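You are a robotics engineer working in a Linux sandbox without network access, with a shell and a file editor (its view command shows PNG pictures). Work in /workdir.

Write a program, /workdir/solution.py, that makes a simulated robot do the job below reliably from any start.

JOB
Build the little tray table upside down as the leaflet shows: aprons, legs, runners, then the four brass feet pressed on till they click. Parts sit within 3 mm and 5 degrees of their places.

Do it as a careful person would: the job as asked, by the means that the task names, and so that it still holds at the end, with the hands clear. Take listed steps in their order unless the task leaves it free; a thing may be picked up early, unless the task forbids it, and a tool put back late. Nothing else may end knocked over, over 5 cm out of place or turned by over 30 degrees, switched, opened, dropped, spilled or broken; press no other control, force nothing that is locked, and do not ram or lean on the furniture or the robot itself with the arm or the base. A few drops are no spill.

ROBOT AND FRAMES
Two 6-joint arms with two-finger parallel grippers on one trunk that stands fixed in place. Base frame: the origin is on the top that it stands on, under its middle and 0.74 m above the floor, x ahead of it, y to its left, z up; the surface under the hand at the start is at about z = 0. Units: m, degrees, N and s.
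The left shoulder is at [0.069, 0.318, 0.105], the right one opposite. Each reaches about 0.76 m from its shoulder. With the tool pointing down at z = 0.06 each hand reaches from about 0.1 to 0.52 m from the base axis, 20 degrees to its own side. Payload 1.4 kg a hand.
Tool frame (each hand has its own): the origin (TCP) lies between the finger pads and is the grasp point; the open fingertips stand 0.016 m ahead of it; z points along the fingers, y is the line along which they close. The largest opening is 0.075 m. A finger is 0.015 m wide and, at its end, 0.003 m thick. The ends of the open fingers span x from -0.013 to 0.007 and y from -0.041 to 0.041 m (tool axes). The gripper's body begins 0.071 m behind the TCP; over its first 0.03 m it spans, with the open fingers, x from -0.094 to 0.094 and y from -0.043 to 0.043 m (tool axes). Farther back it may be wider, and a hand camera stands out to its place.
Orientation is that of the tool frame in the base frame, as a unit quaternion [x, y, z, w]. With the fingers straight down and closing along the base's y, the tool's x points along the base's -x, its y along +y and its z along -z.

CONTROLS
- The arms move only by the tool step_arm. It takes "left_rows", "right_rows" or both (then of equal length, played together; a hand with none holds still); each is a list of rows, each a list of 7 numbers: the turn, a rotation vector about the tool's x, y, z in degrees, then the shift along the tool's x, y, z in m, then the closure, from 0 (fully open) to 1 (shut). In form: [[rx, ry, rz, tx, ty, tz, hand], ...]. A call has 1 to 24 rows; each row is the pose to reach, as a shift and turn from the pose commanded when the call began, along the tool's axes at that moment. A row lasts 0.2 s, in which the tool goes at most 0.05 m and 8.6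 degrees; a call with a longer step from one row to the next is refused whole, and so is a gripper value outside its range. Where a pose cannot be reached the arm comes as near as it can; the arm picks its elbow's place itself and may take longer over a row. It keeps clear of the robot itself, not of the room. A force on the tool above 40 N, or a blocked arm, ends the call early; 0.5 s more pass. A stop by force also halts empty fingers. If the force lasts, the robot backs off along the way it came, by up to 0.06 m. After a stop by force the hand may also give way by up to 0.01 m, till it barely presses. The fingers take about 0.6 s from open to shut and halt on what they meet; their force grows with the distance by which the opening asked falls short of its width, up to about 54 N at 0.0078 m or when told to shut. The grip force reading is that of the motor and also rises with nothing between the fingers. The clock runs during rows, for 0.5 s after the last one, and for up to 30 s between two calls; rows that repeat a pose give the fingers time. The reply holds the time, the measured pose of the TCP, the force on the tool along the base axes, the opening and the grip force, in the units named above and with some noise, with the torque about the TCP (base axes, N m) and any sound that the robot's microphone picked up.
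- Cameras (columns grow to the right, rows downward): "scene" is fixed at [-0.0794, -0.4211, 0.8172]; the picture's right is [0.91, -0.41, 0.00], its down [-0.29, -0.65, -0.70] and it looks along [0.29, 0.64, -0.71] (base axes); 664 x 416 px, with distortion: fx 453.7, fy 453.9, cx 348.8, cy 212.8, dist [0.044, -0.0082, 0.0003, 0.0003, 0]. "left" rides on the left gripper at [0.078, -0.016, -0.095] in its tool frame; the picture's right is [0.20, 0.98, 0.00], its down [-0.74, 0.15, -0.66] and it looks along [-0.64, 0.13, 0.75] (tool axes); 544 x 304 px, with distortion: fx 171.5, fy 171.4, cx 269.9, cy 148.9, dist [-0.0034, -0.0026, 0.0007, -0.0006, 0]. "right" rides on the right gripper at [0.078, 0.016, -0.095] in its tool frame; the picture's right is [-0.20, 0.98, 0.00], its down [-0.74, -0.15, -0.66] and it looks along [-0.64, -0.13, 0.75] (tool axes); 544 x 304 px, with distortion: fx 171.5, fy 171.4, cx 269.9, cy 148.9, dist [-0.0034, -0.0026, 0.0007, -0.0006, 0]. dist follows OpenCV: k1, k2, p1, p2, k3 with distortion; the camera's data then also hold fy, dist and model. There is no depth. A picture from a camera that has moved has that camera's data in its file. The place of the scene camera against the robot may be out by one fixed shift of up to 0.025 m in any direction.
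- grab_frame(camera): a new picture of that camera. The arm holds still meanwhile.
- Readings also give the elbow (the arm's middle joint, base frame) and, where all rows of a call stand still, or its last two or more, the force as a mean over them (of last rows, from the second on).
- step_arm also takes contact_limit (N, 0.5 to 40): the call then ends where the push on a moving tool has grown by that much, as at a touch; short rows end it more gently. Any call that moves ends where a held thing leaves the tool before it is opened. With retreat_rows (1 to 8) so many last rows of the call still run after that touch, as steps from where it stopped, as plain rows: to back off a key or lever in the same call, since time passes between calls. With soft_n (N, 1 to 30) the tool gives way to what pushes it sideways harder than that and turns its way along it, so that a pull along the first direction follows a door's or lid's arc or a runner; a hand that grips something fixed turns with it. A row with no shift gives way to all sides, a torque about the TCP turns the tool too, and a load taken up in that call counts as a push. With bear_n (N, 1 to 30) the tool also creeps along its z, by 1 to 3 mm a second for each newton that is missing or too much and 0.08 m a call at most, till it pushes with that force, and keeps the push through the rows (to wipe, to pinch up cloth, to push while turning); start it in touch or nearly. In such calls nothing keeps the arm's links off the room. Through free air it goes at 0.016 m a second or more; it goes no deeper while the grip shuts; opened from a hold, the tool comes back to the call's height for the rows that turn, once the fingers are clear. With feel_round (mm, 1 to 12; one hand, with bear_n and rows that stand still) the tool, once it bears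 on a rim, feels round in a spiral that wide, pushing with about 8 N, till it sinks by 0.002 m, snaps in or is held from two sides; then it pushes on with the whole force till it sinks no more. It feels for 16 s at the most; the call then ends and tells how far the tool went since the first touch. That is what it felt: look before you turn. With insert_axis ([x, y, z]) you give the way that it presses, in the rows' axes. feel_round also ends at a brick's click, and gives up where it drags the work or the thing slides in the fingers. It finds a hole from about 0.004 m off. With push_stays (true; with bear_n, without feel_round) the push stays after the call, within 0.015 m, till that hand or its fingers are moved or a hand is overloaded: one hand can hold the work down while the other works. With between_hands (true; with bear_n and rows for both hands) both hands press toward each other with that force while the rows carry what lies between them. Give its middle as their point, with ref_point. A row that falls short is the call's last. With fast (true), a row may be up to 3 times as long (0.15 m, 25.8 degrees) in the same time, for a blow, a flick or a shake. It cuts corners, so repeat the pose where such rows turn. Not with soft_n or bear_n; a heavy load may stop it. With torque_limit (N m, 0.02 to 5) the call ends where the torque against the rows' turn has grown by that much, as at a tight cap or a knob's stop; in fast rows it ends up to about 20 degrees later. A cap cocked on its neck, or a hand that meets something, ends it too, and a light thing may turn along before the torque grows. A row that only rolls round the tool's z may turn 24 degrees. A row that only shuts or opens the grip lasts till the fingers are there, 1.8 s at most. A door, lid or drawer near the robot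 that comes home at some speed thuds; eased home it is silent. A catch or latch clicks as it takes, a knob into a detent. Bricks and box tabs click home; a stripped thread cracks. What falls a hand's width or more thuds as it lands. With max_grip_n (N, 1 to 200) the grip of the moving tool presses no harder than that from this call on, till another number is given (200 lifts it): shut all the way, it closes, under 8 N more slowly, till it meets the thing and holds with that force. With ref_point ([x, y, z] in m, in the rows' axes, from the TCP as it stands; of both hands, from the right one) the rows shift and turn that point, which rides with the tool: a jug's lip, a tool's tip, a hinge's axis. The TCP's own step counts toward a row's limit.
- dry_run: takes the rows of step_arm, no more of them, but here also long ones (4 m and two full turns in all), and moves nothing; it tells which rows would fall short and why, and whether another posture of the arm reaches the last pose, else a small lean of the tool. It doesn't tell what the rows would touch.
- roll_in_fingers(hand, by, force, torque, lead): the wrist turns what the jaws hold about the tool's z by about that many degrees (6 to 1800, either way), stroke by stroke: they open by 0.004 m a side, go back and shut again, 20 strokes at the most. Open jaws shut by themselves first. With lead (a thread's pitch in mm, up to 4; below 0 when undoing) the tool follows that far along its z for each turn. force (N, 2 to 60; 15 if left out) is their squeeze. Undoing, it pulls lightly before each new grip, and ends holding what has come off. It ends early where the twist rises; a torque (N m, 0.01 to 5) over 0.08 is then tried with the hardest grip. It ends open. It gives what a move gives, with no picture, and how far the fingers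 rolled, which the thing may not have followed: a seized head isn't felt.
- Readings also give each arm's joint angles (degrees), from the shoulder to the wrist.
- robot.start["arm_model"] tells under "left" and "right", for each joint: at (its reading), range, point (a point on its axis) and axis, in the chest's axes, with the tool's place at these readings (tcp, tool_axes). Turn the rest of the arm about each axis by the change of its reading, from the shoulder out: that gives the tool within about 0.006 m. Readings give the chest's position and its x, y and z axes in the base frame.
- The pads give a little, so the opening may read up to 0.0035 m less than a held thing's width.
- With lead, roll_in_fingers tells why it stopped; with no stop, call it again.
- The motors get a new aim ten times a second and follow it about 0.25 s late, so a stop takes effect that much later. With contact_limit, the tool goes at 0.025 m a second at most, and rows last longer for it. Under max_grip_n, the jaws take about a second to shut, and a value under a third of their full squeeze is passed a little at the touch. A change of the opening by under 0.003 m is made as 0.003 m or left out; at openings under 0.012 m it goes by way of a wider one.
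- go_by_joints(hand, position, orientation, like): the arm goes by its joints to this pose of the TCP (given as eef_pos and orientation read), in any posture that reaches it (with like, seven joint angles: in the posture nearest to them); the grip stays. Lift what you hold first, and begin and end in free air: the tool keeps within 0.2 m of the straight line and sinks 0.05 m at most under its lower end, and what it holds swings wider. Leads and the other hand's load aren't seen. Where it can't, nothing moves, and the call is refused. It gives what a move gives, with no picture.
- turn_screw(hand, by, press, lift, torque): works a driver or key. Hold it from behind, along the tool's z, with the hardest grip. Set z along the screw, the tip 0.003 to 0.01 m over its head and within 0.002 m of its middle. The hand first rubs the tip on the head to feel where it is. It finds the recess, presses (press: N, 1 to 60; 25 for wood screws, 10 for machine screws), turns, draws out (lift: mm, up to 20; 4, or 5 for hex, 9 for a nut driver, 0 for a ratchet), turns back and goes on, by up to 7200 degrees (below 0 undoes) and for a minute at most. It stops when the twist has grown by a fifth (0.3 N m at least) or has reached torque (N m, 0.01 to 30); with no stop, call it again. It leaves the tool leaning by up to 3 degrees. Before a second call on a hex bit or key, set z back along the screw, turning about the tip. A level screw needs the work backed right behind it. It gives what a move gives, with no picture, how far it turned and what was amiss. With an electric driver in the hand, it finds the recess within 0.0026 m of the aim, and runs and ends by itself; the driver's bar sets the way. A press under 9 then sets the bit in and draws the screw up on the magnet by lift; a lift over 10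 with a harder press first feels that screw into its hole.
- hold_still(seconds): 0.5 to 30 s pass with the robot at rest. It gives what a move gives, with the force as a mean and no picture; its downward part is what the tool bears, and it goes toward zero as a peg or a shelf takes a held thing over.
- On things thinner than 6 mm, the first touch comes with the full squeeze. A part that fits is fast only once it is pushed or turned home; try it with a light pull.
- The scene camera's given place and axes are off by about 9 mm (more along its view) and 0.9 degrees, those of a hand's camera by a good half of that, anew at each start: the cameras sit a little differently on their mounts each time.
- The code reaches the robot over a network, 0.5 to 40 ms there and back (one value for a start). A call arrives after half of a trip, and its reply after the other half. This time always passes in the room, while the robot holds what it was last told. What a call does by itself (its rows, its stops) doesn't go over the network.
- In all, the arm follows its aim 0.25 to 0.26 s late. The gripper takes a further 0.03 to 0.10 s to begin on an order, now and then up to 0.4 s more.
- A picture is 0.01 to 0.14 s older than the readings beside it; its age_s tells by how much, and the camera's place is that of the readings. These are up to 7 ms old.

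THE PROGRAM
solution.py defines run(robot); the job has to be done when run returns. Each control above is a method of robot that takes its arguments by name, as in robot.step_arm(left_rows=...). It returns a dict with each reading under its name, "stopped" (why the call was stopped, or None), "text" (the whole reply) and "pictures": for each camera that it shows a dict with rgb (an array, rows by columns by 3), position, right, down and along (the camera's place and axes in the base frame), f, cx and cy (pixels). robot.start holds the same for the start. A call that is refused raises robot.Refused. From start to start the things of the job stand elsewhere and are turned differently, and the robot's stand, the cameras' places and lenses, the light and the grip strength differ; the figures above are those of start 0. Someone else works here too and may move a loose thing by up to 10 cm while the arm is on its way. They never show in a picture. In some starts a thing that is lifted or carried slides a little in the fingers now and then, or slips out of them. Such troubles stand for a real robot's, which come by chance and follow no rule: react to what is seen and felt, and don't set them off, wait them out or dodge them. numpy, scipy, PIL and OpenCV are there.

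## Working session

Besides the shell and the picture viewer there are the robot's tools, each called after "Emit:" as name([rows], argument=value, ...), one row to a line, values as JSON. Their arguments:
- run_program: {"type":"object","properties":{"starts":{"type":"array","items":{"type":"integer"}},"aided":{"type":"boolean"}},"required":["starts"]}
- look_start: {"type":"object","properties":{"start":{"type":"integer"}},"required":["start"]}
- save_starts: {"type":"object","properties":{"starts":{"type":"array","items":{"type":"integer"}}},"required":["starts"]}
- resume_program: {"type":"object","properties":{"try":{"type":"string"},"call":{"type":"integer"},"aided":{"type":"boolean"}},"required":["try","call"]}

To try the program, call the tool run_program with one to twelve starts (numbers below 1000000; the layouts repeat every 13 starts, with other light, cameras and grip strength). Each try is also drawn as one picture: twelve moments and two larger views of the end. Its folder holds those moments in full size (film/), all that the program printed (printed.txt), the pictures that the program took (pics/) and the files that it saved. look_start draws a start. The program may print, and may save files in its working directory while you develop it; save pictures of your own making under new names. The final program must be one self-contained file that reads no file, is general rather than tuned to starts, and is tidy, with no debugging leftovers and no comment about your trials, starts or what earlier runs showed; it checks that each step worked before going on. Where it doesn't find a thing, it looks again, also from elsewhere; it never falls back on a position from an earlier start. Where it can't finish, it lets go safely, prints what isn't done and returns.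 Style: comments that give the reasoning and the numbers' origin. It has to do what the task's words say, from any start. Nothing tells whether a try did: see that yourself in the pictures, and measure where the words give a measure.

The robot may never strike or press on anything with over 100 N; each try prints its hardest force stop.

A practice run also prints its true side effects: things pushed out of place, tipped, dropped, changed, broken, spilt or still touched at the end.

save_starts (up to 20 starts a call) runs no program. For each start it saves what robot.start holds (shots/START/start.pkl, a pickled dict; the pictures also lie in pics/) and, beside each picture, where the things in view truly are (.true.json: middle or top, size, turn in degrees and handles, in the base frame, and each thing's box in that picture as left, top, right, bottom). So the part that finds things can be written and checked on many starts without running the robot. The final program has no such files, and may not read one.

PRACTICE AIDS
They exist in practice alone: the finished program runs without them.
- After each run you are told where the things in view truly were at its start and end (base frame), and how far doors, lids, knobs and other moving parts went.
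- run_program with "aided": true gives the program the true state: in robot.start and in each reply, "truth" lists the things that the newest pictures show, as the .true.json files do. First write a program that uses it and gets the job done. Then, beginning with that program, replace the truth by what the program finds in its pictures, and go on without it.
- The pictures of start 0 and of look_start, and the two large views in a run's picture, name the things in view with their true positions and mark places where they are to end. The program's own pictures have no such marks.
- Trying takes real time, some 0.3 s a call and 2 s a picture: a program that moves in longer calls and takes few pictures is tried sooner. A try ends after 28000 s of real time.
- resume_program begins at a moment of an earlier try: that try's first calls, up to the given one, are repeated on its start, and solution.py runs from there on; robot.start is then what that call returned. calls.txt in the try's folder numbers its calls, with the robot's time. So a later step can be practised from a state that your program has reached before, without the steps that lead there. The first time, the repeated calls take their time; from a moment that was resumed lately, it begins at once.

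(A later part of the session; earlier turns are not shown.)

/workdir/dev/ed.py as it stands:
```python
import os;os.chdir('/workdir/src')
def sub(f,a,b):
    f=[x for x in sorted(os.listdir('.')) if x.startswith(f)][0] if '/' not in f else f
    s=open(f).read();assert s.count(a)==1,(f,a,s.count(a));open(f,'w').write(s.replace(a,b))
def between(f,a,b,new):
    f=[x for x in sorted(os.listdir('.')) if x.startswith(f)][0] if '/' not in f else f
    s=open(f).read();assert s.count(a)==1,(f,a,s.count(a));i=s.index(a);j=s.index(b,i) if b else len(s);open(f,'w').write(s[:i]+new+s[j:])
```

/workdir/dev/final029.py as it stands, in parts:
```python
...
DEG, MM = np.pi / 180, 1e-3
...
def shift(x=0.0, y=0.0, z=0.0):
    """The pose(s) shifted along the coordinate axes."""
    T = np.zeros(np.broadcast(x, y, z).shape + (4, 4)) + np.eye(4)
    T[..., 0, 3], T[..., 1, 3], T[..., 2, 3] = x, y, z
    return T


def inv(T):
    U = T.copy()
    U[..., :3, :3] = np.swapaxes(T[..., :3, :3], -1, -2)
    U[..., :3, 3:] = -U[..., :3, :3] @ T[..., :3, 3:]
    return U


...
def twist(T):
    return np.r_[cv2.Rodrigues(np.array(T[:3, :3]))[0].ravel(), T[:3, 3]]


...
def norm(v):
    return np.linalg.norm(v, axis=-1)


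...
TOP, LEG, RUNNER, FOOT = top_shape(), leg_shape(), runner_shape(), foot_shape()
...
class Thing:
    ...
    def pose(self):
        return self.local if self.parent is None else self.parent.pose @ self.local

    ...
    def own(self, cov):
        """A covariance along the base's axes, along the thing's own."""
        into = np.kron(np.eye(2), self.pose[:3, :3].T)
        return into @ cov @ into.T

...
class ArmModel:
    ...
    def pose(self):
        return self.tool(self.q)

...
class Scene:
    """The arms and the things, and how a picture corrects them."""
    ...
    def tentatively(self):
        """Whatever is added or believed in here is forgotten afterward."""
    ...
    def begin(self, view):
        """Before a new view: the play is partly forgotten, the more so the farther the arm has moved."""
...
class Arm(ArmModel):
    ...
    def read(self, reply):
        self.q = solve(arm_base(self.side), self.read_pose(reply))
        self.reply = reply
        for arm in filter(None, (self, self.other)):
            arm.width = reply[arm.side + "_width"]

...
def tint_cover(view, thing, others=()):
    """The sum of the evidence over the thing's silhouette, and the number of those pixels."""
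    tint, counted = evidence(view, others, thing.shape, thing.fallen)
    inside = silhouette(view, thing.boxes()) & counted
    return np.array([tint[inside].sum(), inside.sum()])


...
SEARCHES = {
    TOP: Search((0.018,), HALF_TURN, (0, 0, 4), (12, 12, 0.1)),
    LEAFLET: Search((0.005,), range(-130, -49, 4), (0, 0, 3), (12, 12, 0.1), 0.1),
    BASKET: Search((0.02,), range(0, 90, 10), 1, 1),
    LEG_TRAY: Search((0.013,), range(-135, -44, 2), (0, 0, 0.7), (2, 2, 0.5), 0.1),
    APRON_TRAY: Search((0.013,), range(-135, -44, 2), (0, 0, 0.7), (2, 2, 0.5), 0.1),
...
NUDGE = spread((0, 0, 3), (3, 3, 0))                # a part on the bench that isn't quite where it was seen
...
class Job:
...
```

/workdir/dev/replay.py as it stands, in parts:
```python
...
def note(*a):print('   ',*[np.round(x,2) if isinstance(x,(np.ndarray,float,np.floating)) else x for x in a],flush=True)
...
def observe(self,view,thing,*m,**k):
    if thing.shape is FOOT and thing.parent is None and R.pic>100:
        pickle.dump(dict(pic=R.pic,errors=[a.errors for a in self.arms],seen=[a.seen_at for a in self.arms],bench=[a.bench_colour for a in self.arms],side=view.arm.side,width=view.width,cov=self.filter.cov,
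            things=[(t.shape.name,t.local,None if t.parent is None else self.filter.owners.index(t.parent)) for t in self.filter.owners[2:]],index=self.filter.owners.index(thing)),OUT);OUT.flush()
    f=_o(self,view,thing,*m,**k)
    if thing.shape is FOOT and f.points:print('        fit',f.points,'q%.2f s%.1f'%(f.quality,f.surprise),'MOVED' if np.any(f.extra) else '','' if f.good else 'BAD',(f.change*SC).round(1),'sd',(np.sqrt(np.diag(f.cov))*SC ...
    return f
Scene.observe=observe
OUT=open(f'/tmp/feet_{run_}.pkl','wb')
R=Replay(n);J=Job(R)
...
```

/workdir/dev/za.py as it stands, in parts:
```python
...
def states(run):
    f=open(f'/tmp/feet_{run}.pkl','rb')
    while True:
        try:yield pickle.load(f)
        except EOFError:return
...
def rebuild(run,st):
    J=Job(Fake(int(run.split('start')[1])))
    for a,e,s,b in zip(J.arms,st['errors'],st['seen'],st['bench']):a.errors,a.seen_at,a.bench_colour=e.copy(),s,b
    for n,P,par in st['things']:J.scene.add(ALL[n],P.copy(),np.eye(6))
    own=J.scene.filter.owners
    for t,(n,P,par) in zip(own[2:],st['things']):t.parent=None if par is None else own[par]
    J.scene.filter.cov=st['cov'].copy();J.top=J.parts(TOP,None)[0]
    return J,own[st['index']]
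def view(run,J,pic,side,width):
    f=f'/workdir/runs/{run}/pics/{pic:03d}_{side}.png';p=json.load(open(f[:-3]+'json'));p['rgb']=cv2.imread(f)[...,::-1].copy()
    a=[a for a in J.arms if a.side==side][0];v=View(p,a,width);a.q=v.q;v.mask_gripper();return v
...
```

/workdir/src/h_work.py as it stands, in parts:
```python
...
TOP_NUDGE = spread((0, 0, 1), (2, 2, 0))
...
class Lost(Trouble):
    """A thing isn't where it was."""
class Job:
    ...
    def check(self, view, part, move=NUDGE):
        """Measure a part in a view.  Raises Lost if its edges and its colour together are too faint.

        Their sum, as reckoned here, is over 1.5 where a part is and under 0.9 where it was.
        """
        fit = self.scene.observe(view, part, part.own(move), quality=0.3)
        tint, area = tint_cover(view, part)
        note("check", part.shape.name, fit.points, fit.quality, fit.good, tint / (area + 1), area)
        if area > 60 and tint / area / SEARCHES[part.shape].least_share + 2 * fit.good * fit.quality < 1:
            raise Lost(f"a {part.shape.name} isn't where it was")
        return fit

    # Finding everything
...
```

```bash
cd /workdir/dev; cp -r ../src src029; grep -n "self.check(" ../src/h_work.py | cut -c1-140; cat > zb.py <<'EOF'
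from ed import *
sub('h','''        Their sum, as reckoned here, is over 1.5 where a part is and under 0.9 where it was.
        """
        fit = self.scene.observe(view, part, part.own(move), quality=0.3)
        tint, area = tint_cover(view, part)
        note("check", part.shape.name, fit.points, fit.quality, fit.good, tint / (area + 1), area)
        if area > 60 and tint / area / SEARCHES[part.shape].least_share + 2 * fit.good * fit.quality < 1:
            raise Lost(f"a {part.shape.name} isn't where it was")
        return fit
''','''        Their sum, as reckoned here, is over 1.5 where a part is and under 0.9 where it was.  Colour
        without edges means that the part is near, so the edges are then sought four times as far.
        """
        fit = self.scene.observe(view, part, part.own(move), quality=0.3)
        tint, area = tint_cover(view, part)
        if not fit.good and tint > SEARCHES[part.shape].least_share * area:
            fit = self.scene.observe(view, part, part.own(4 ** 2 * move), quality=0.5)
        note("check", part.shape.name, fit.points, fit.quality, fit.good, tint / (area + 1), area)
        if area > 60 and tint / area / 0.35 + 2 * fit.good * fit.quality < 1:
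            raise Lost(f"a {part.shape.name} isn't where it was")
''')
EOF
cat > zc.py <<'EOF'
# the two looks before a foot is taken, with its estimate put off on purpose
from za import *
import lib,collections
lib.note=lambda *a:None
rng=np.random.default_rng(0);res=collections.defaultdict(collections.Counter)
for run,pairs in ('031_start116',[(395,398),(441,444),(469,473)]),('028_start109',[(582,586),(613,616)]):
    S={s['pic']:s for s in states(run)}
    for p,q in pairs:
        true=None
        for d in [0]+[5,8,11,14,18,25]*4:
            J,t=rebuild(run,S[p]);a=rng.uniform(0,7)
            if p==469 and (d or true is None):t.local=shift(0,.0135)@t.local
            t.local=shift(d*MM*np.cos(a),d*MM*np.sin(a))@t.local
            try:
                for n in p,q:
                    v=view(run,J,n,'left',S[n]['width'])
                    if n==q:J.scene.begin(v);J.scene.observe(v,J.top,TOP_NUDGE,quality=.45)
                    J.check(v,t)
                rel=(inv(v.arm.pose)@t.pose)[:3,3]
                if true is None:true=rel
                res[d]['right' if norm(rel-true)<.003 else 'WRONG']+=1
            except Lost:res[d]['lost']+=1
for d in res:print(d,dict(res[d]))
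EOF
echo old; timeout 200 python3 zc.py > o1.tmp 2>&1 & sleep 4; python3 zb.py; timeout 200 python3 zc.py > o2.tmp 2>&1; wait; cat o1.tmp; echo new; cat o2.tmp
grep -h "check foot" ../runs/01[5-9]*/log.txt ../runs/02*/log.txt | awk '$9>60{s=$8/0.35+2*($7=="True")*$6; printf "%.2f ", s; print $5,$6,$7,$8,$9}' | sort -n | head -14
```

```text
466:        self.check(self.look_from_aside(arm, part, part.pose @ grasp), part)
470:            self.check(self.look(arm), part)
618:            self.check(self.look_from_aside(arm, part, move.tools[-1]), part, spread(2, 3))
old
0 {'right': 5}
5 {'right': 20}
8 {'right': 20}
11 {'right': 11, 'WRONG': 9}
14 {'WRONG': 19, 'lost': 1}
18 {'lost': 16, 'WRONG': 4}
25 {'lost': 20}
new
0 {'right': 5}
5 {'right': 20}
8 {'right': 20}
11 {'right': 19, 'lost': 1}
14 {'right': 16, 'lost': 4}
18 {'lost': 14, 'right': 6}
25 {'lost': 20}
0.00 42 0.0 False 0.0 576.0
0.00 42 0.01 False 0.0 418.0
0.00 44 0.0 False 0.0 554.0
0.00 44 0.01 False 0.0 542.0
0.00 44 0.01 False 0.0 566.0
0.00 44 0.02 False 0.0 673.0
0.00 45 0.01 False 0.0 570.0
0.00 45 0.02 False 0.0 568.0
0.00 45 0.02 False 0.0 576.0
1.59 39 0.48 True 0.22 420.0
1.79 40 0.51 True 0.27 382.0
1.85 22 0.54 True 0.27 364.0
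1.94 45 0.37 True 0.42 570.0
2.00 45 0.53 True 0.33 535.0
```

```bash
cd /workdir/dev; python3 - <<'EOF'
s=open('replay.py').read()
s=s.replace("OUT=open(f'/tmp/feet_{run_}.pkl','wb')","""OUT=open('/dev/null','wb')
import collections
RES=collections.defaultdict(collections.Counter);_k=Job.check;G=np.random.default_rng(1)
def old(self,view,part,move=NUDGE):
    fit=self.scene.observe(view,part,part.own(move),quality=.3);tint,area=tint_cover(view,part)
    if area>60 and tint/area/SEARCHES[part.shape].least_share+2*fit.good*fit.quality<1:raise Lost('')
def check(self,view,part,move=NUDGE):
    with self.scene.tentatively():
        try:_k(self,view,part,move);true=part.pose.copy()
        except Lost:true=None
    if true is not None and move is NUDGE and part.shape is not FOOT and self.scene.fit(view,part).points:
        for d in .011,.016,.024:
            a=G.uniform(0,7)
            for name,f in ('old',old),('new',_k):
                with self.scene.tentatively():
                    part.local=shift(d*np.cos(a),d*np.sin(a))@part.local
                    try:f(self,view,part,move);r='right' if norm((part.pose-true)[:2,3])<.004 and norm(twist(inv(true)@part.pose)[:3])<7*DEG else 'WRONG'
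                    except Lost:r='lost'
                RES[part.shape.name,name][r]+=1
    return _k(self,view,part,move)
Job.check=check""")
s+="\nfor k in RES:print('RES',k,dict(RES[k]))\n"
open('replay2.py','w').write(s)
EOF
(timeout 400 python3 replay2.py 031_start116 390 > o1.tmp 2>&1 & timeout 400 python3 replay2.py 028_start109 366 > o2.tmp 2>&1; wait); grep -c DIVERGED o1.tmp o2.tmp; grep "RES (" o1.tmp o2.tmp; tail -2 o1.tmp
```

```text
o1.tmp:0
o2.tmp:1
o1.tmp:RES ('long apron', 'old') {'right': 5, 'WRONG': 2, 'lost': 5}
o1.tmp:RES ('long apron', 'new') {'right': 6, 'WRONG': 1, 'lost': 5}
o1.tmp:RES ('short apron', 'old') {'right': 2, 'lost': 6, 'WRONG': 4}
o1.tmp:RES ('short apron', 'new') {'right': 5, 'lost': 6, 'WRONG': 1}
o1.tmp:RES ('leg', 'old') {'right': 4, 'lost': 12, 'WRONG': 8}
o1.tmp:RES ('leg', 'new') {'right': 9, 'lost': 12, 'WRONG': 3}
o1.tmp:RES ('runner', 'old') {'right': 4, 'WRONG': 5, 'lost': 3}
o1.tmp:RES ('runner', 'new') {'right': 5, 'WRONG': 4, 'lost': 3}
o2.tmp:RES ('long apron', 'old') {'right': 3, 'WRONG': 2, 'lost': 7}
o2.tmp:RES ('long apron', 'new') {'right': 4, 'WRONG': 1, 'lost': 7}
o2.tmp:RES ('short apron', 'old') {'right': 2, 'lost': 7, 'WRONG': 3}
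o2.tmp:RES ('short apron', 'new') {'right': 4, 'lost': 7, 'WRONG': 1}
o2.tmp:RES ('leg', 'old') {'WRONG': 12, 'lost': 11, 'right': 1}
o2.tmp:RES ('leg', 'new') {'WRONG': 7, 'lost': 11, 'right': 6}
o2.tmp:RES ('runner', 'old') {'right': 2, 'WRONG': 3, 'lost': 1}
o2.tmp:RES ('runner', 'new') {'right': 4, 'WRONG': 1, 'lost': 1}
RES ('runner', 'old') {'right': 4, 'WRONG': 5, 'lost': 3}
RES ('runner', 'new') {'right': 5, 'WRONG': 4, 'lost': 3}
```

```bash
cd /workdir/dev; python3 - <<'EOF'
from ed import *
sub('h','''        Their sum, as reckoned here, is over 1.5 where a part is and under 0.9 where it was.  Colour
        without edges means that the part is near, so the edges are then sought four times as far.
''','''        Colour over 35 % of the part, or half of its edges, count as 1; the sum is over 1.5 where a
        part is and under 0.9 where it was.  Colour without edges means that the part is near, so the
        edges are then sought four times as far.
''')
EOF
python3 final.py; cd ..; python3 -c "import solution; print('import ok')"; cp solution.py dev/final032.py; diff dev/final029.py solution.py
```

```text
undefined set()
unused {None, '__len__', '_', 'run'}
unused attrs set()
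2427 lines
import ok
1775c1775,1777
<         Their sum, as reckoned here, is over 1.5 where a part is and under 0.9 where it was.
---
>         Colour over 35 % of the part, or half of its edges, count as 1; the sum is over 1.5 where a
>         part is and under 0.9 where it was.  Colour without edges means that the part is near, so the
>         edges are then sought four times as far.
1779c1781,1783
<         if area > 60 and tint / area / SEARCHES[part.shape].least_share + 2 * fit.good * fit.quality < 1:
---
>         if not fit.good and tint > SEARCHES[part.shape].least_share * area:
>             fit = self.scene.observe(view, part, part.own(4 ** 2 * move), quality=0.5)
>         if area > 60 and tint / area / 0.35 + 2 * fit.good * fit.quality < 1:
1781d1784
<         return fit
```

Emit:
run_program(starts=[129,123,125,126,132,134])

```text
start 129: the program ran to its end; ended at 765 s after 440 calls; force stops 0; side effects: none; picture: runs/033_start129/film.png
truly, at the start (base frame, m): tray table top middle [0.295, 0.23, 0.009], turned -90.0 degrees; long apron middle [0.361, -0.074, 0.021], turned -87.0 degrees; short apron middle [0.271, -0.079, 0.021], turned -87.0 degrees; foot runner middle [0.202, 0.423, 0.019], turned 161.0 degrees; long apron middle [0.406, -0.072, 0.021], turned -87.0 degrees; short apron middle [0.316, -0.077, 0.021], turned -87.0 degrees; foot runner middle [0.175, -0.007, 0.019], turned 135.0 degrees; forked leg middle [0.375, 0.65, 0.064], turned -90.0 degrees; forked leg middle [0.375, 0.58, 0.064], turned -90.0 degrees; forked leg middle [0.375, 0.51, 0.064], turned -90.0 degrees; forked leg middle [0.375, 0.44, 0.064], turned -90.0 degrees; brass foot middle [0.173, 0.707, 0.007], turned -51.0 degrees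; brass foot middle [0.462, 0.537, 0.007], turned -81.0 degrees; brass foot middle [0.2, 0.536, 0.012], turned -158.0 degrees; brass foot middle [0.331, 0.529, 0.012], turned -19.0 degrees; patchwork cloth middle [0.329, -0.333, 0.024], its own corners [[0.332, -0.345, 0.006], [0.3, -0.449, 0.006], [0.359, -0.296, 0.031], [0.298, -0.28, 0.014]], 15% lying open
truly, at the end (base frame, m): tray table top middle [0.295, 0.23, 0.009], turned -90.0 degrees; long apron middle [0.361, 0.23, 0.027], turned -90.0 degrees; short apron middle [0.294, 0.122, 0.027], turned 0.0 degrees; foot runner middle [0.296, 0.148, 0.113], turned -180.0 degrees; long apron middle [0.229, 0.23, 0.027], turned -90.0 degrees; short apron middle [0.295, 0.338, 0.027], turned 0.0 degrees; foot runner middle [0.295, 0.312, 0.113], turned -180.0 degrees; forked leg middle [0.228, 0.313, 0.07], turned -90.0 degrees; forked leg middle [0.361, 0.148, 0.07], turned 90.0 degrees; forked leg middle [0.229, 0.148, 0.07], turned -90.0 degrees; forked leg middle [0.361, 0.312, 0.07], turned 90.0 degrees; brass foot middle [0.228, 0.313, 0.126], turned 169.0 degrees; brass foot middle [0.361, 0.148, 0.126], turned -111.0 degrees; brass foot middle [0.361, 0.312, 0.126], turned -157.0 degrees; brass foot middle [0.229, 0.148, 0.126], turned -154.0 degrees; leg tray middle [0.31, 0.545, 0.012], turned -90.0 degrees
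left hand, long apron: pick
left hand, long apron: insert
left hand, long apron: pick
left hand, long apron: insert
left hand, short apron: pick
left hand, short apron: insert
left hand, short apron: pick
left hand, short apron: insert
left hand, leg: pick
left hand, leg: insert
left hand, leg: pick
left hand, leg: insert
left hand, leg: pick
left hand, leg: insert
left hand, leg: pick
left hand, leg: insert
left hand, runner: pick
left hand, runner: insert
left hand, runner: pick
left hand, runner: insert
left hand, foot: pick
left hand, foot: insert
left hand, foot: pick
left hand, foot: insert
left hand, foot: pick
left hand, foot: insert
left hand, foot: pick
left hand, foot: insert
The table is built.

start 123: the program ran to its end; ended at 917 s after 508 calls; force stops 0; side effects: none; picture: runs/033_start123/film.png
truly, at the start (base frame, m): tray table top middle [0.26, -0.239, 0.009], turned -179.0 degrees; long apron middle [0.313, -0.526, 0.021], turned -88.0 degrees; short apron middle [0.223, -0.53, 0.021], turned -88.0 degrees; foot runner middle [0.212, 0.095, 0.016], turned 64.0 degrees; long apron middle [0.358, -0.524, 0.021], turned -88.0 degrees; short apron middle [0.268, -0.528, 0.021], turned -88.0 degrees; foot runner middle [0.143, -0.517, 0.019], turned -68.0 degrees; forked leg middle [0.325, 0.2, 0.064], turned -90.0 degrees; forked leg middle [0.325, 0.13, 0.064], turned -90.0 degrees; forked leg middle [0.325, 0.06, 0.064], turned -90.0 degrees; forked leg middle [0.325, -0.01, 0.064], turned -90.0 degrees; brass foot middle [0.277, 0.215, 0.012], turned -69.0 degrees; brass foot middle [0.119, 0.126, 0.007], turned 20.0 degrees; brass foot middle [0.376, -0.017, 0.012], turned 50.0 degrees; brass foot middle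 [0.384, -0.098, 0.007], turned -165.0 degrees; tray table leaflet middle [0.554, -0.196, 0.133], turned -91.0 degrees
truly, at the end (base frame, m): tray table top middle [0.26, -0.239, 0.009], turned -179.0 degrees; long apron middle [0.259, -0.173, 0.027], turned 1.0 degrees; short apron middle [0.152, -0.24, 0.027], turned 90.0 degrees; foot runner middle [0.341, -0.238, 0.113], turned 91.0 degrees; long apron middle [0.26, -0.305, 0.027], turned 0.0 degrees; short apron middle [0.368, -0.238, 0.027], turned 91.0 degrees; foot runner middle [0.177, -0.24, 0.113], turned 90.0 degrees; forked leg middle [0.178, -0.306, 0.07], turned 1.0 degrees; forked leg middle [0.177, -0.174, 0.07], turned -179.0 degrees; forked leg middle [0.342, -0.304, 0.07], turned -180.0 degrees; forked leg middle [0.341, -0.172, 0.07], turned -179.0 degrees; brass foot middle [0.177, -0.173, 0.126], turned -69.0 degrees; brass foot middle [0.178, -0.306, 0.126], turned 50.0 degrees; brass foot middle [0.342, -0.304, 0.126], turned 51.0 degrees; brass foot middle [0.341, -0.172, 0.126], turned -29.0 degrees; apron tray middle [0.263, -0.528, 0.008], turned -88.0 degrees
right hand, long apron: pick
right hand, long apron: insert
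right hand, long apron: pick
right hand, long apron: insert
right hand, short apron: pick
right hand, short apron: insert
right hand, short apron: pick
right hand, short apron: insert
right hand, leg: pick
right hand, leg: insert
right hand, leg: pick
right hand, leg: insert
right hand, leg: pick
right hand, leg: insert
left hand, leg: pick
left hand, leg: put down
right hand, leg: pick
right hand, leg: insert
right hand, runner: pick
right hand, runner: insert
right hand, runner: pick
right hand, runner: insert
right hand, foot: pick
right hand, foot: insert
right hand, foot: pick
right hand, foot: insert
left hand, foot: pick
left hand, foot: insert
left hand, foot: pick
left hand, foot: put down
right hand, foot: pick
right hand, foot: insert
The table is built.

start 125: the program ran to its end; ended at 961 s after 532 calls; force stops 0; side effects: none; picture: runs/033_start125/film.png
truly, at the start (base frame, m): tray table top middle [0.296, 0.25, 0.009], turned -88.0 degrees; long apron middle [0.36, -0.065, 0.021], turned -90.0 degrees; short apron middle [0.293, -0.068, 0.021], turned 90.0 degrees; foot runner middle [0.327, 0.592, 0.011], turned 92.0 degrees; long apron middle [0.405, -0.065, 0.021], turned -90.0 degrees; short apron middle [0.315, -0.065, 0.021], turned -90.0 degrees; foot runner middle [0.173, -0.123, 0.018], turned -49.0 degrees; forked leg middle [0.376, 0.655, 0.064], turned -92.0 degrees; forked leg middle [0.373, 0.585, 0.064], turned -92.0 degrees; forked leg middle [0.371, 0.515, 0.064], turned -92.0 degrees; forked leg middle [0.368, 0.445, 0.064], turned -92.0 degrees; brass foot middle [0.262, 0.649, 0.012], turned -119.0 degrees; brass foot middle [0.41, 0.465, 0.012], turned 25.0 degrees; brass foot middle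 [0.321, 0.445, 0.012], turned 7.0 degrees; brass foot middle [0.226, 0.444, 0.012], turned -133.0 degrees; patchwork cloth middle [0.329, -0.333, 0.024], its own corners [[0.332, -0.345, 0.006], [0.3, -0.449, 0.006], [0.359, -0.296, 0.031], [0.298, -0.28, 0.014]], 15% lying open
truly, at the end (base frame, m): tray table top middle [0.296, 0.25, 0.009], turned -88.0 degrees; long apron middle [0.362, 0.252, 0.027], turned -88.0 degrees; short apron middle [0.291, 0.358, 0.027], turned -177.0 degrees; foot runner middle [0.292, 0.332, 0.113], turned 2.0 degrees; long apron middle [0.23, 0.248, 0.027], turned -88.0 degrees; short apron middle [0.3, 0.142, 0.027], turned 3.0 degrees; foot runner middle [0.299, 0.168, 0.113], turned 3.0 degrees; forked leg middle [0.227, 0.329, 0.07], turned -87.0 degrees; forked leg middle [0.365, 0.171, 0.07], turned 93.0 degrees; forked leg middle [0.233, 0.166, 0.07], turned -88.0 degrees; forked leg middle [0.358, 0.334, 0.07], turned 92.0 degrees; brass foot middle [0.233, 0.166, 0.126], turned 168.0 degrees; brass foot middle [0.365, 0.171, 0.126], turned 25.0 degrees; brass foot middle [0.227, 0.329, 0.126], turned 9.0 degrees; brass foot middle [0.358, 0.334, 0.126], turned -116.0 degrees; leg tray middle [0.307, 0.552, 0.012], turned -92.0 degrees
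left hand, long apron: pick
left hand, long apron: insert
left hand, long apron: pick
left hand, long apron: insert
left hand, short apron: pick
left hand, short apron: insert
left hand, short apron: pick
left hand, short apron: insert
left hand, leg: pick
left hand, leg: insert
left hand, leg: pick
left hand, leg: insert
left hand, leg: pick
left hand, leg: insert
left hand, leg: pick
left hand, leg: insert
left hand, runner: pick
left hand, runner: insert
left hand, runner: pick
left hand, runner: insert
left hand, foot: pick
left hand, foot: insert
left hand, foot: pick
left hand, foot: insert
left hand, foot: pick
left hand, foot: insert
left hand, foot: pick
Setback: a foot isn't where it was
left hand, foot: pick
left hand, foot: insert
The table is built.

start 126: the program ran to its end; ended at 792 s after 454 calls; force stops 0; side effects: none; picture: runs/033_start126/film.png
truly, at the start (base frame, m): tray table top middle [0.245, 0.28, 0.009], turned -90.0 degrees; long apron middle [0.317, -0.025, 0.021], turned -92.0 degrees; foot runner middle [0.121, 0.607, 0.019], turned 166.0 degrees; long apron middle [0.362, -0.027, 0.021], turned -92.0 degrees; short apron middle [0.272, -0.023, 0.021], turned -92.0 degrees; foot runner middle [0.143, -0.07, 0.019], turned 92.0 degrees; forked leg middle [0.31, 0.687, 0.064], turned -88.0 degrees; forked leg middle [0.313, 0.617, 0.064], turned -88.0 degrees; forked leg middle [0.316, 0.547, 0.064], turned -88.0 degrees; forked leg middle [0.319, 0.477, 0.064], turned -88.0 degrees; brass foot middle [0.194, 0.683, 0.012], turned 127.0 degrees; brass foot middle [0.272, 0.561, 0.012], turned 155.0 degrees; brass foot middle [0.276, 0.596, 0.012], turned 174.0 degrees; brass foot middle [0.426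, 0.534, 0.007], turned 7.0 degrees; tray table leaflet middle [0.533, 0.223, 0.133], turned -92.0 degrees; patchwork cloth middle [0.279, -0.283, 0.024], its own corners [[0.282, -0.295, 0.006], [0.25, -0.399, 0.006], [0.309, -0.246, 0.031], [0.248, -0.23, 0.014]], 15% lying open
truly, at the end (base frame, m): tray table top middle [0.245, 0.28, 0.009], turned -90.0 degrees; long apron middle [0.311, 0.279, 0.027], turned 90.0 degrees; short apron middle [0.244, 0.388, 0.027], turned 0.0 degrees; foot runner middle [0.245, 0.198, 0.113], turned 180.0 degrees; long apron middle [0.179, 0.28, 0.027], turned -90.0 degrees; short apron middle [0.245, 0.172, 0.027], turned 0.0 degrees; foot runner middle [0.245, 0.362, 0.113], turned -180.0 degrees; forked leg middle [0.179, 0.362, 0.07], turned 90.0 degrees; forked leg middle [0.178, 0.198, 0.07], turned -90.0 degrees; forked leg middle [0.31, 0.197, 0.07], turned 90.0 degrees; forked leg middle [0.311, 0.361, 0.07], turned 90.0 degrees; brass foot middle [0.311, 0.361, 0.126], turned 37.0 degrees; brass foot middle [0.178, 0.198, 0.126], turned 5.0 degrees; brass foot middle [0.31, 0.197, 0.126], turned 84.0 degrees; brass foot middle [0.179, 0.362, 0.126], turned -22.0 degrees; leg tray middle [0.25, 0.579, 0.012], turned -88.0 degrees
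left hand, long apron: pick
left hand, long apron: insert
left hand, long apron: pick
left hand, long apron: insert
left hand, short apron: pick
left hand, short apron: insert
left hand, short apron: pick
left hand, short apron: insert
left hand, leg: pick
left hand, leg: insert
left hand, leg: pick
left hand, leg: insert
left hand, leg: pick
left hand, leg: insert
left hand, leg: pick
left hand, leg: insert
left hand, runner: pick
left hand, runner: insert
left hand, runner: pick
left hand, runner: insert
left hand, foot: pick
left hand, foot: insert
left hand, foot: pick
left hand, foot: insert
left hand, foot: pick
left hand, foot: insert
left hand, foot: pick
left hand, foot: insert
The table is built.

start 132: the program ran to its end; ended at 1024 s after 531 calls; force stops 0; side effects: none; picture: runs/033_start132/film.png
truly, at the start (base frame, m): tray table top middle [0.315, -0.204, 0.009], turned -12.0 degrees; long apron middle [0.36, -0.465, 0.021], turned -90.0 degrees; short apron middle [0.27, -0.465, 0.021], turned -90.0 degrees; foot runner middle [0.163, 0.016, 0.017], turned 54.0 degrees; long apron middle [0.405, -0.465, 0.021], turned -90.0 degrees; short apron middle [0.475, -0.461, 0.016], turned -89.0 degrees; foot runner middle [0.163, -0.474, 0.017], turned 157.0 degrees; forked leg middle [0.367, 0.251, 0.064], turned -90.0 degrees; forked leg middle [0.367, 0.181, 0.064], turned -90.0 degrees; forked leg middle [0.368, 0.111, 0.064], turned -90.0 degrees; forked leg middle [0.368, 0.041, 0.064], turned -90.0 degrees; brass foot middle [0.404, 0.245, 0.012], turned 163.0 degrees; brass foot middle [0.328, 0.093, 0.012], turned -5.0 degrees; brass foot middle [0.313, 0.19, 0.012], turned -62.0 degrees; brass foot middle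 [0.464, 0.066, 0.007], turned 39.0 degrees; apron tray middle [0.31, -0.465, 0.008], turned -90.0 degrees
truly, at the end (base frame, m): tray table top middle [0.315, -0.204, 0.009], turned -12.0 degrees; long apron middle [0.328, -0.139, 0.027], turned -12.0 degrees; short apron middle [0.209, -0.183, 0.027], turned 78.0 degrees; foot runner middle [0.235, -0.188, 0.113], turned 79.0 degrees; long apron middle [0.301, -0.269, 0.027], turned -12.0 degrees; short apron middle [0.421, -0.226, 0.027], turned 78.0 degrees; foot runner middle [0.395, -0.221, 0.113], turned 78.0 degrees; forked leg middle [0.249, -0.123, 0.07], turned -12.0 degrees; forked leg middle [0.221, -0.253, 0.07], turned 169.0 degrees; forked leg middle [0.382, -0.285, 0.07], turned 168.0 degrees; forked leg middle [0.408, -0.156, 0.07], turned 168.0 degrees; brass foot middle [0.221, -0.253, 0.126], turned 76.0 degrees; brass foot middle [0.382, -0.285, 0.126], turned 89.0 degrees; brass foot middle [0.249, -0.123, 0.126], turned -73.0 degrees; brass foot middle [0.408, -0.156, 0.126], turned 103.0 degrees; apron tray middle [0.31, -0.465, 0.008], turned -90.0 degrees
right hand, long apron: pick
right hand, long apron: insert
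right hand, long apron: pick
right hand, long apron: insert
right hand, short apron: pick
right hand, short apron: insert
right hand, short apron: pick
right hand, short apron: insert
left hand, leg: pick
left hand, leg: insert
right hand, leg: pick
right hand, leg: insert
right hand, leg: pick
right hand, leg: insert
left hand, leg: pick
left hand, leg: put down
right hand, leg: pick
right hand, leg: insert
right hand, runner: pick
right hand, runner: insert
left hand, runner: pick
left hand, runner: insert
right hand, foot: pick
right hand, foot: insert
left hand, foot: pick
left hand, foot: insert
right hand, foot: pick
right hand, foot: insert
left hand, foot: pick
left hand, foot: put down
right hand, foot: pick
right hand, foot: insert
The table is built.

start 134: the program ran to its end; ended at 2795 s after 1026 calls; force stops 0; side effects: none; picture: runs/033_start134/film.png
truly, at the start (base frame, m): tray table top middle [0.276, -0.179, 0.009], turned -157.0 degrees; long apron middle [0.36, -0.465, 0.021], turned -90.0 degrees; short apron middle [0.27, -0.465, 0.021], turned -90.0 degrees; foot runner middle [0.218, 0.079, 0.019], turned -105.0 degrees; long apron middle [0.405, -0.465, 0.021], turned -90.0 degrees; short apron middle [0.456, -0.373, 0.016], turned 90.0 degrees; foot runner middle [0.196, -0.493, 0.019], turned -120.0 degrees; forked leg middle [0.382, 0.252, 0.064], turned -91.0 degrees; forked leg middle [0.381, 0.182, 0.064], turned -91.0 degrees; forked leg middle [0.38, 0.112, 0.064], turned -91.0 degrees; forked leg middle [0.38, 0.042, 0.064], turned -91.0 degrees; brass foot middle [0.456, 0.295, 0.007], turned -76.0 degrees; brass foot middle [0.31, 0.155, 0.012], turned -157.0 degrees; brass foot middle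 [0.329, 0.086, 0.012], turned -148.0 degrees; brass foot middle [0.277, 0.114, 0.012], turned 24.0 degrees; leg tray middle [0.316, 0.147, 0.012], turned -91.0 degrees
truly, at the end (base frame, m): tray table top middle [0.276, -0.179, 0.009], turned -157.0 degrees; long apron middle [0.25, -0.118, 0.027], turned 23.0 degrees; short apron middle [0.162, -0.188, 0.032], turned -68.0 degrees; foot runner middle [0.218, 0.079, 0.019], turned -105.0 degrees; long apron middle [0.3, -0.24, 0.027], turned -158.0 degrees; short apron middle [0.375, -0.137, 0.027], turned 112.0 degrees; foot runner middle [0.196, -0.493, 0.019], turned -119.0 degrees; forked leg middle [0.382, 0.252, 0.064], turned -91.0 degrees; forked leg middle [0.381, 0.182, 0.064], turned -91.0 degrees; forked leg middle [0.38, 0.112, 0.064], turned -91.0 degrees; forked leg middle [0.38, 0.042, 0.064], turned -91.0 degrees; brass foot middle [0.456, 0.295, 0.007], turned -76.0 degrees; brass foot middle [0.31, 0.155, 0.012], turned -157.0 degrees; brass foot middle [0.329, 0.086, 0.012], turned -148.0 degrees; brass foot middle [0.277, 0.114, 0.012], turned 24.0 degrees; apron tray middle [0.31, -0.465, 0.008], turned -90.0 degrees
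right hand, long apron: pick
right hand, long apron: insert
Setback: a long apron won't go in
right hand, long apron: put down
left hand, long apron: pick
left hand, long apron: insert
right hand, long apron: pick
right hand, long apron: insert
right hand, short apron: pick
Setback: the fingers missed a short apron
right hand, short apron: pick
right hand, short apron: insert
right hand, short apron: pick
right hand, short apron: insert
Setback: the right arm was stopped (stopped in row 13 (right hand): the held thing left the tool; the commanded pose is now the measured one)
Setback: no short apron is in sight
Setback: no short apron is in sight
Setback: no short apron is in sight
Setback: no short apron is in sight
Not fitted: 1 x short apron, 4 x leg, 2 x runner, 4 x foot
```

Emit:
save_starts(starts=[134])

```text
shots/134: start.pkl, pics/000_scene.true.json, pics/000_right.true.json, pics/000_left.true.json
```

```bash
cd /workdir/dev; python3 - <<'EOF'
s=open('replay.py').read()
s=s.replace("OUT=open(f'/tmp/feet_{run_}.pkl','wb')","""OUT=open('/dev/null','wb')
_o2=Scene.observe
def observe2(self,view,thing,move=None,quality=.4,**k):
    f=_o2(self,view,thing,move,quality,**k)
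    if quality==.5:print('WIDE',R.pic,thing.shape.name,f.quality,f.good)
    return f
Scene.observe=observe2""")
open('replay3.py','w').write(s)
EOF
sleep 2; timeout 75 python3 replay3.py 033_start134 620 > o1.tmp 2>&1; grep -n "WIDE\|hand,\|Setback\|check \|DIVERGED" o1.tmp | cut -c1-120 | head -60; ls ../runs/033_start134/film; sed -n '/class Survey/,$p' ../src/f_finding.py | head -150
```

```text
00_0s.png
01_51s.png
02_114s.png
03_218s.png
04_343s.png
05_580s.png
06_958s.png
07_1210s.png
08_1495s.png
09_1893s.png
10_2359s.png
11_2795s.png
class Survey:
    """Finds things in a set of views.

    The views are laid over each other as seen from above; what stands at the height of such a layer
    is sharp in it.  The likely spots are then tried by fitting the shape in the nearest views.
    """

    CELL = 2 * MM
    POINTS = (grid(range(320), range(-460, 460), (0,)) * CELL).reshape(320, -1, 3).astype(np.float32)

    def __init__(self, scene, views):
        self.scene, self.views = scene, views

    def layer(self, height, shape, lying=False):
        """The mean over the views of the evidence for a shape, near and steep views counting most."""
        total, weights = 0.0, 0.02
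        for view in self.views:
            camera = view.arm.camera(view.q)[0]
            seen = carry((inv(camera) @ shift(z=height)).astype(np.float32), self.POINTS)
            pixels = view.project(seen).astype(np.float32)
            weight = view.shows(pixels) * (seen[..., 2] > 0.03) * (camera[Z, 3] - height) * 0.09 / norm(seen) ** 3
            picture = np.multiply(*evidence(view, self.scene.things, shape, lying))
            total = total + weight * cv2.remap(picture, pixels, None, cv2.INTER_LINEAR)
            weights = weights + weight
        return (total / weights).astype(np.float32)

    def cover(self, thing):
        others = [other for other in self.scene.things if other is not thing]
        return sum(tint_cover(view, thing, others) for view in self.views) + (0, 20)

    def answers(self, layer, boxes, yaws):
        """For each cell, at the best of the yaws: how much fuller the layer is under the boxes than round them."""
        half = (np.abs(boxes.into[:, None, :3, 3]) + boxes.half).max((0, 1))[:2]
        margin = 0.012 + 0.1 * half[Y]
        side = np.arange(-(cells := int((norm(half) + margin) / self.CELL)), cells + 1) * self.CELL
        best, best_yaws = np.zeros_like(layer), np.zeros_like(layer)
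        for yaw in yaws:
            beyond = np.abs(carry(boxes.into @ turn(Z, -yaw), grid(side, side, (0,)))) - boxes.half
            beyond = np.maximum(beyond[..., X], beyond[..., Y]).min(0).reshape(len(side), -1)
            inside, around = beyond <= 0, (beyond > 0.3 * margin) & (beyond < margin)
            kernel = inside / inside.sum() - around / around.sum()
            answer = cv2.filter2D(layer, -1, kernel, borderType=cv2.BORDER_CONSTANT)
            best_yaws[answer > best], best = yaw, np.maximum(answer, best)
        return best, best_yaws, half + margin

    def summits(self, shape, best, yaws, half):
        """The poses with the best answers, no two within the same footprint."""
        if shape.tint in PART_TINTS:        # parts are within an arm's reach
            best *= np.min([norm(self.POINTS - arm.base()[:3, 3]) for arm in self.scene.arms], 0) < 0.58
        while best.max() > 0.2 * SEARCHES[shape].least_share:
            at = np.unravel_index(best.argmax(), best.shape)
            pose = shift(*self.POINTS[at]) @ turn(Z, yaws[at])
            best[(np.abs(carry(inv(pose), self.POINTS))[..., :2] < half).all(-1)] = 0
            yield pose, at

    def likely(self, shape, count):
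        """The poses at which an upright shape is most filled with its tint, and the ground round it least."""
        search, boxes = SEARCHES[shape], Boxes(shape.boxes if shape.tint == RIM else shape.boxes[:1])
        layer, poses = np.min([self.layer(height, shape) for height in search.heights], 0), []
        for pose, _ in self.summits(shape, *self.answers(layer, boxes, search.yaws)):
            if shape.tint in PART_TINTS and shape is not TOP:
                pose[Z, 3] = self.scene.ground(pose) + 0.006 * (shape is RUNNER)
            if self.vacant(shape, pose, 0.002):
                poses.append(pose)
            if len(poses) == count:
                break
        return poses

    def likely_fallen(self, shape, tried):
        """The likeliest middle of a fallen part that hasn't been tried, if any.  High ones lie on the work."""
        top, = [thing for thing in self.scene.things if thing.shape is TOP]
        beside = Boxes(top.boxes()).distance(self.POINTS)[0]
        boxes, yaws = Boxes([(shift(), (*FALLS[shape][0], 0))]), SEARCHES[RUNNER].yaws
        best, yaws, half = zip(*(self.answers(self.layer(height, shape, True), boxes, yaws) for height in FALL_HEIGHTS))
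        best = np.multiply(best, [beside > 0.002, beside < 1, beside < 0.04, beside < 0.04])
        level = best.argmax(0)
        for pose, at in self.summits(shape, best.max(0), np.choose(level, yaws), half[0]):
            if all(norm((pose - other)[:2, 3]) > 0.02 for other in tried):
                return shift(z=FALL_HEIGHTS[level[at]]) @ pose
        return None

    def vacant(self, shape, pose, depth=0.0):
        """Whether the shape's core could stand there, at most so deep in a known thing other than a tray.

        A tenth of it may lie deeper, for an end can reach into an apron's scallop or a leg's slot.
        """
        boxes = Boxes([box for thing in self.scene.things if thing.shape.tint != RIM for box in thing.boxes()])
        gaps = boxes.distance(carry(pose, shape_balls(shape)[:, :3])).min(0, initial=1)
        return np.mean(gaps < -depth) < 0.1

    def outline(self, view, thing):
        return Outline(view, thing.looks, self.scene.expect(view, thing)[0], self.scene.hiders(view, thing))

    def best_views(self, thing, count):
        def sight(view):
            return len(self.outline(view, thing)) / (norm(self.scene.expect(view, thing)[0][:3, 3]) + 0.1) ** 2

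        return sorted(self.views, key=sight, reverse=True)[:count]

    def measure(self, thing):
        """Fit the thing in the views that show it best.  Gives the mean quality of the fits."""
        # The top is large and sharp: it is what the arms' errors are learned from.
        count, quality = (10, 0.6) if thing.shape is TOP else (4, 0.25)
        fits = []
        for view in self.best_views(thing, count):
            self.scene.begin(view)
            fits.append(self.scene.observe(view, thing, quality=quality))
        return np.average([fit.quality * fit.good for fit in fits], weights=[fit.points + 1 for fit in fits])

    def fallen_trial(self, shape, spot):
        """A fallen part may rest on anything.  One view would leave that open, so five are searched at once."""
        (_, ways, doubt), rng, starts = FALLS[shape], np.random.default_rng(0), []
        views = self.best_views(Thing(shape, spot @ ways[0] @ inv(shape.middle)), 5)
        for way in ways:
            thing, into = Thing(shape, spot @ way @ inv(shape.middle)), adjoint(shape.middle @ inv(way))
            cov = into @ doubt @ into.T
            for share in (1, 0.3, 0.1, 0):
                outlines = [outline for view in views if len(outline := self.outline(view, thing))]
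                if outlines and share:
                    thing.correct(search(outlines, np.zeros(6), share * cov, rng))
            if outlines:
                support = np.concatenate([outline.nearest_edges(1)[1] for outline in outlines])
                starts.append((support.sum() / np.sqrt(len(support)), thing.pose, 0.05 * cov))
        trials = [Trial(self, shape, pose, cov) for _, pose, cov in sorted(starts, key=lambda start: -start[0])[:8]]
        note("fallen", shape.name, spot[:3, 3] / MM, " ".join("%.0f/%.2f" % (t.score(self), t.quality) for t in trials))
        # Seen from near, a foot scores 6 to 30; the floor beyond the bench's edge gives up to 6, but fits poorly.
        scores = {trial: score for trial in trials if (score := trial.score(self)) > (3 if trial.quality > 0.6 else 7)}
        return [self.right_way_up(max(scores, key=scores.get))] if scores else []

    def right_way_up(self, trial):
        """A runner is the same either way up.  A foot's ends are told apart by its hole."""
        other = trial.pose @ trial.shape.turned_over
        if (trial.shape is RUNNER and other[Z, Z] > 0
                or trial.shape is FOOT and self.hollowness(other) > self.hollowness(trial.pose)):
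            trial.pose = other
        return trial

    def hollowness(self, pose):
        """Above zero if there seems to be a hole in the underside of a foot with this pose.

        Seen at a slant, the hole is darker than the face round it by 0.4 to 2 in log grey; the closed end is even.
        """
        circles = carry(turn(Z, np.arange(16) * np.pi / 8), np.array([(0.007, 0, 0), (0.003, 0, 0)]))
        foot, total = Thing(FOOT, pose), 0.0
        for view in self.views:
            T = self.scene.expect(view, foot)[0]
            seen, facing = carry(T, circles), unit(T[:3, 3]) @ T[:3, Z]
            if 0.3 < facing < 0.95 and 0.03 < T[Z, 3] and view.shows(view.project(seen)).all() \
                    and not self.scene.hiders(view, foot).hide(np.zeros(3), seen[:, 0], 0).any():
                face, hole = np.median(chroma(view.colours(view.project(seen)))[..., 2], 0)
```

View /workdir/runs/033_start134/film.png

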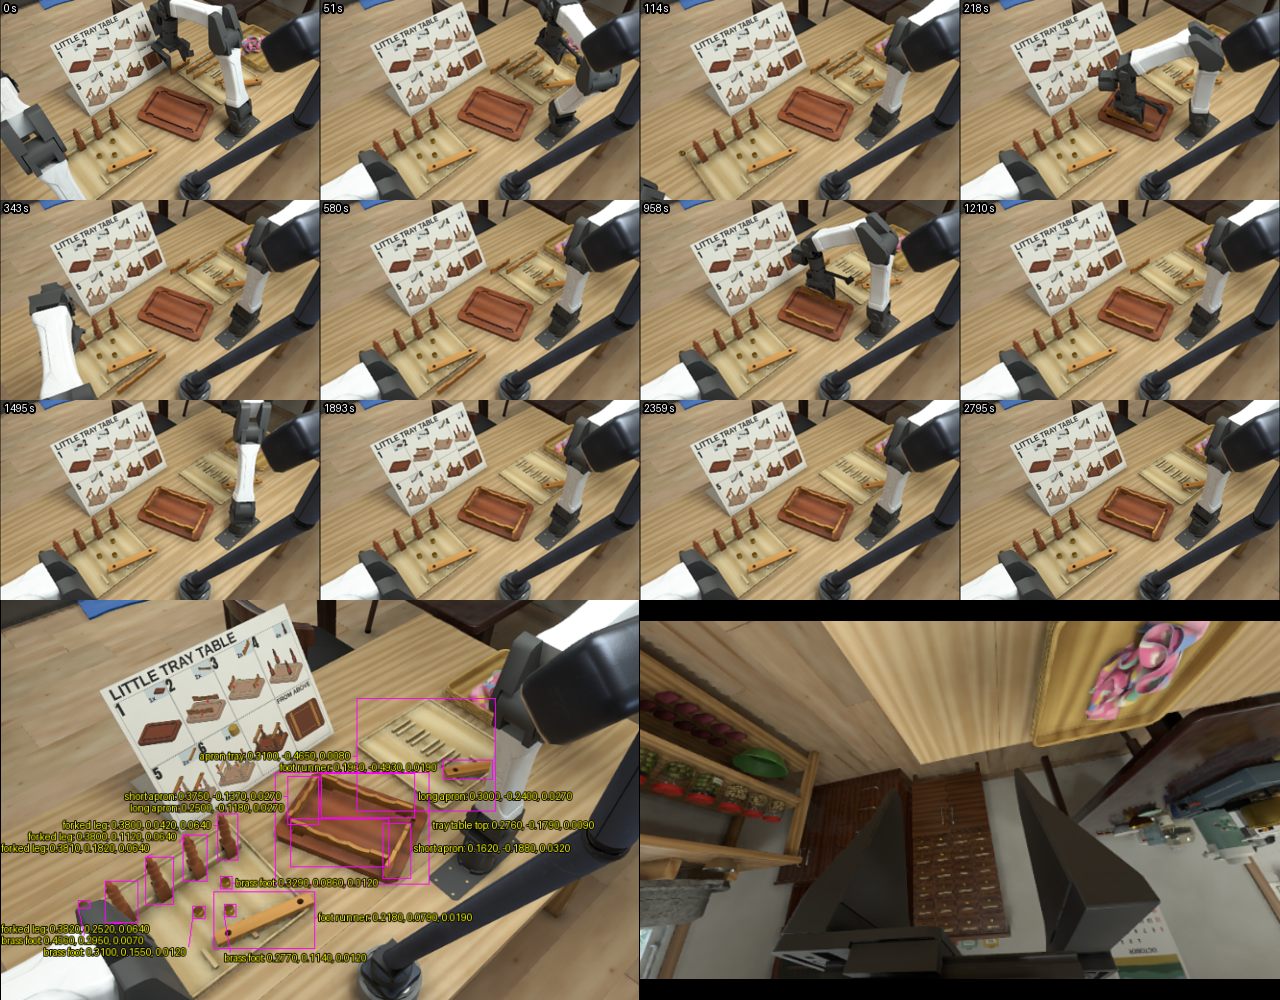

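```bash
cd /workdir/dev; tail -5 o1.tmp | cut -c1-200; timeout 100 python3 replay3.py 033_start134 520 > o1.tmp 2>&1; grep -n "WIDE\|hand,\|Setback\|check \|DIVERGED\|found.*apron" o1.tmp | cut -c1-120 | head -50; tail -3 o1.tmp | cut -c1-200
```

```text
    found leg [362.39 180.18   6.15] [-0.02 -0.03 10.  ] 0.69 50.95 False
    found leg [362.53 249.72   5.48] [-0.01 -0.03 10.  ] 0.65 47.04 False
    found leg [360.98 109.65   5.34] [-0.02  0.02 10.  ] 0.64 35.21 False
    found leg [360.37  39.93   4.64] [-0.02 -0.02 10.  ] 0.67 29.72 False
    found runner [198.4   76.92  12.62] [ 0.01  0.04 10.  ] 0.73 95.96 False
41:    found long apron [ 388.09 -465.22   -0.64] [ 0.06 -0.05 10.  ] 0.46 31.98 False
42:    found long apron [ 340.55 -463.89    0.22] [-0.02 -0.04 10.  ] 0.39 30.24 False
80:right hand, long apron: pick
82:    check long apron 132 0.52 True 0.8 2073.0
84:    check long apron 85 0.4 True 0.69 1224.0
87:    check long apron 89 0.43 True 0.67 1514.0
93:right hand, long apron: insert
171:Setback: a long apron won't go in
174:right hand, long apron: put down
182:pic 209 left DIVERGED [  2.  -3.  10. -27. -46.  -8.]
183:pic 211 left DIVERGED [  2.   2.  10.  38. -38.   4.]
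184:pic 213 left DIVERGED [  2.  -3.  10. -28. -47.  -7.]
185:pic 215 left DIVERGED [  1.   3.  10.  36. -38.   5.]
186:pic 217 left DIVERGED [  2.  -3.  10. -30. -48.  -5.]
191:pic 230 right DIVERGED [ -1.  -1.  -5. -14.  23.  -2.]
192:pic 232 right DIVERGED [-1.  1. -5. 21. 22.  4.]
193:pic 234 right DIVERGED [ -1.  -1.  -5. -16.  26.  -3.]
194:pic 237 right DIVERGED [-1.  1. -5. 17. 21.  5.]
195:pic 239 right DIVERGED [ -1.  -1.  -5. -17.  22.  -0.]
199:pic 247 left DIVERGED [  0.  -1.   2. -14.  -1.   0.]
201:pic 252 left DIVERGED [  0.  -1.   1. -13.  -0.   0.]
203:pic 261 right DIVERGED [  3.   5. -16. 135. -37.   5.]
204:pic 263 right DIVERGED [   1.   -5.  -17. -138.   18.  -19.]
205:pic 266 right DIVERGED [  2.   5. -17. 137. -27.  10.]
206:pic 268 right DIVERGED [   2.   -5.  -17. -141.    9.  -15.]
207:pic 272 right DIVERGED [  1.   5. -17. 135. -21.  13.]
pic 266 right DIVERGED [  2.   5. -17. 137. -27.  10.]
pic 268 right DIVERGED [   2.   -5.  -17. -141.    9.  -15.]
pic 272 right DIVERGED [  1.   5. -17. 135. -21.  13.]
```

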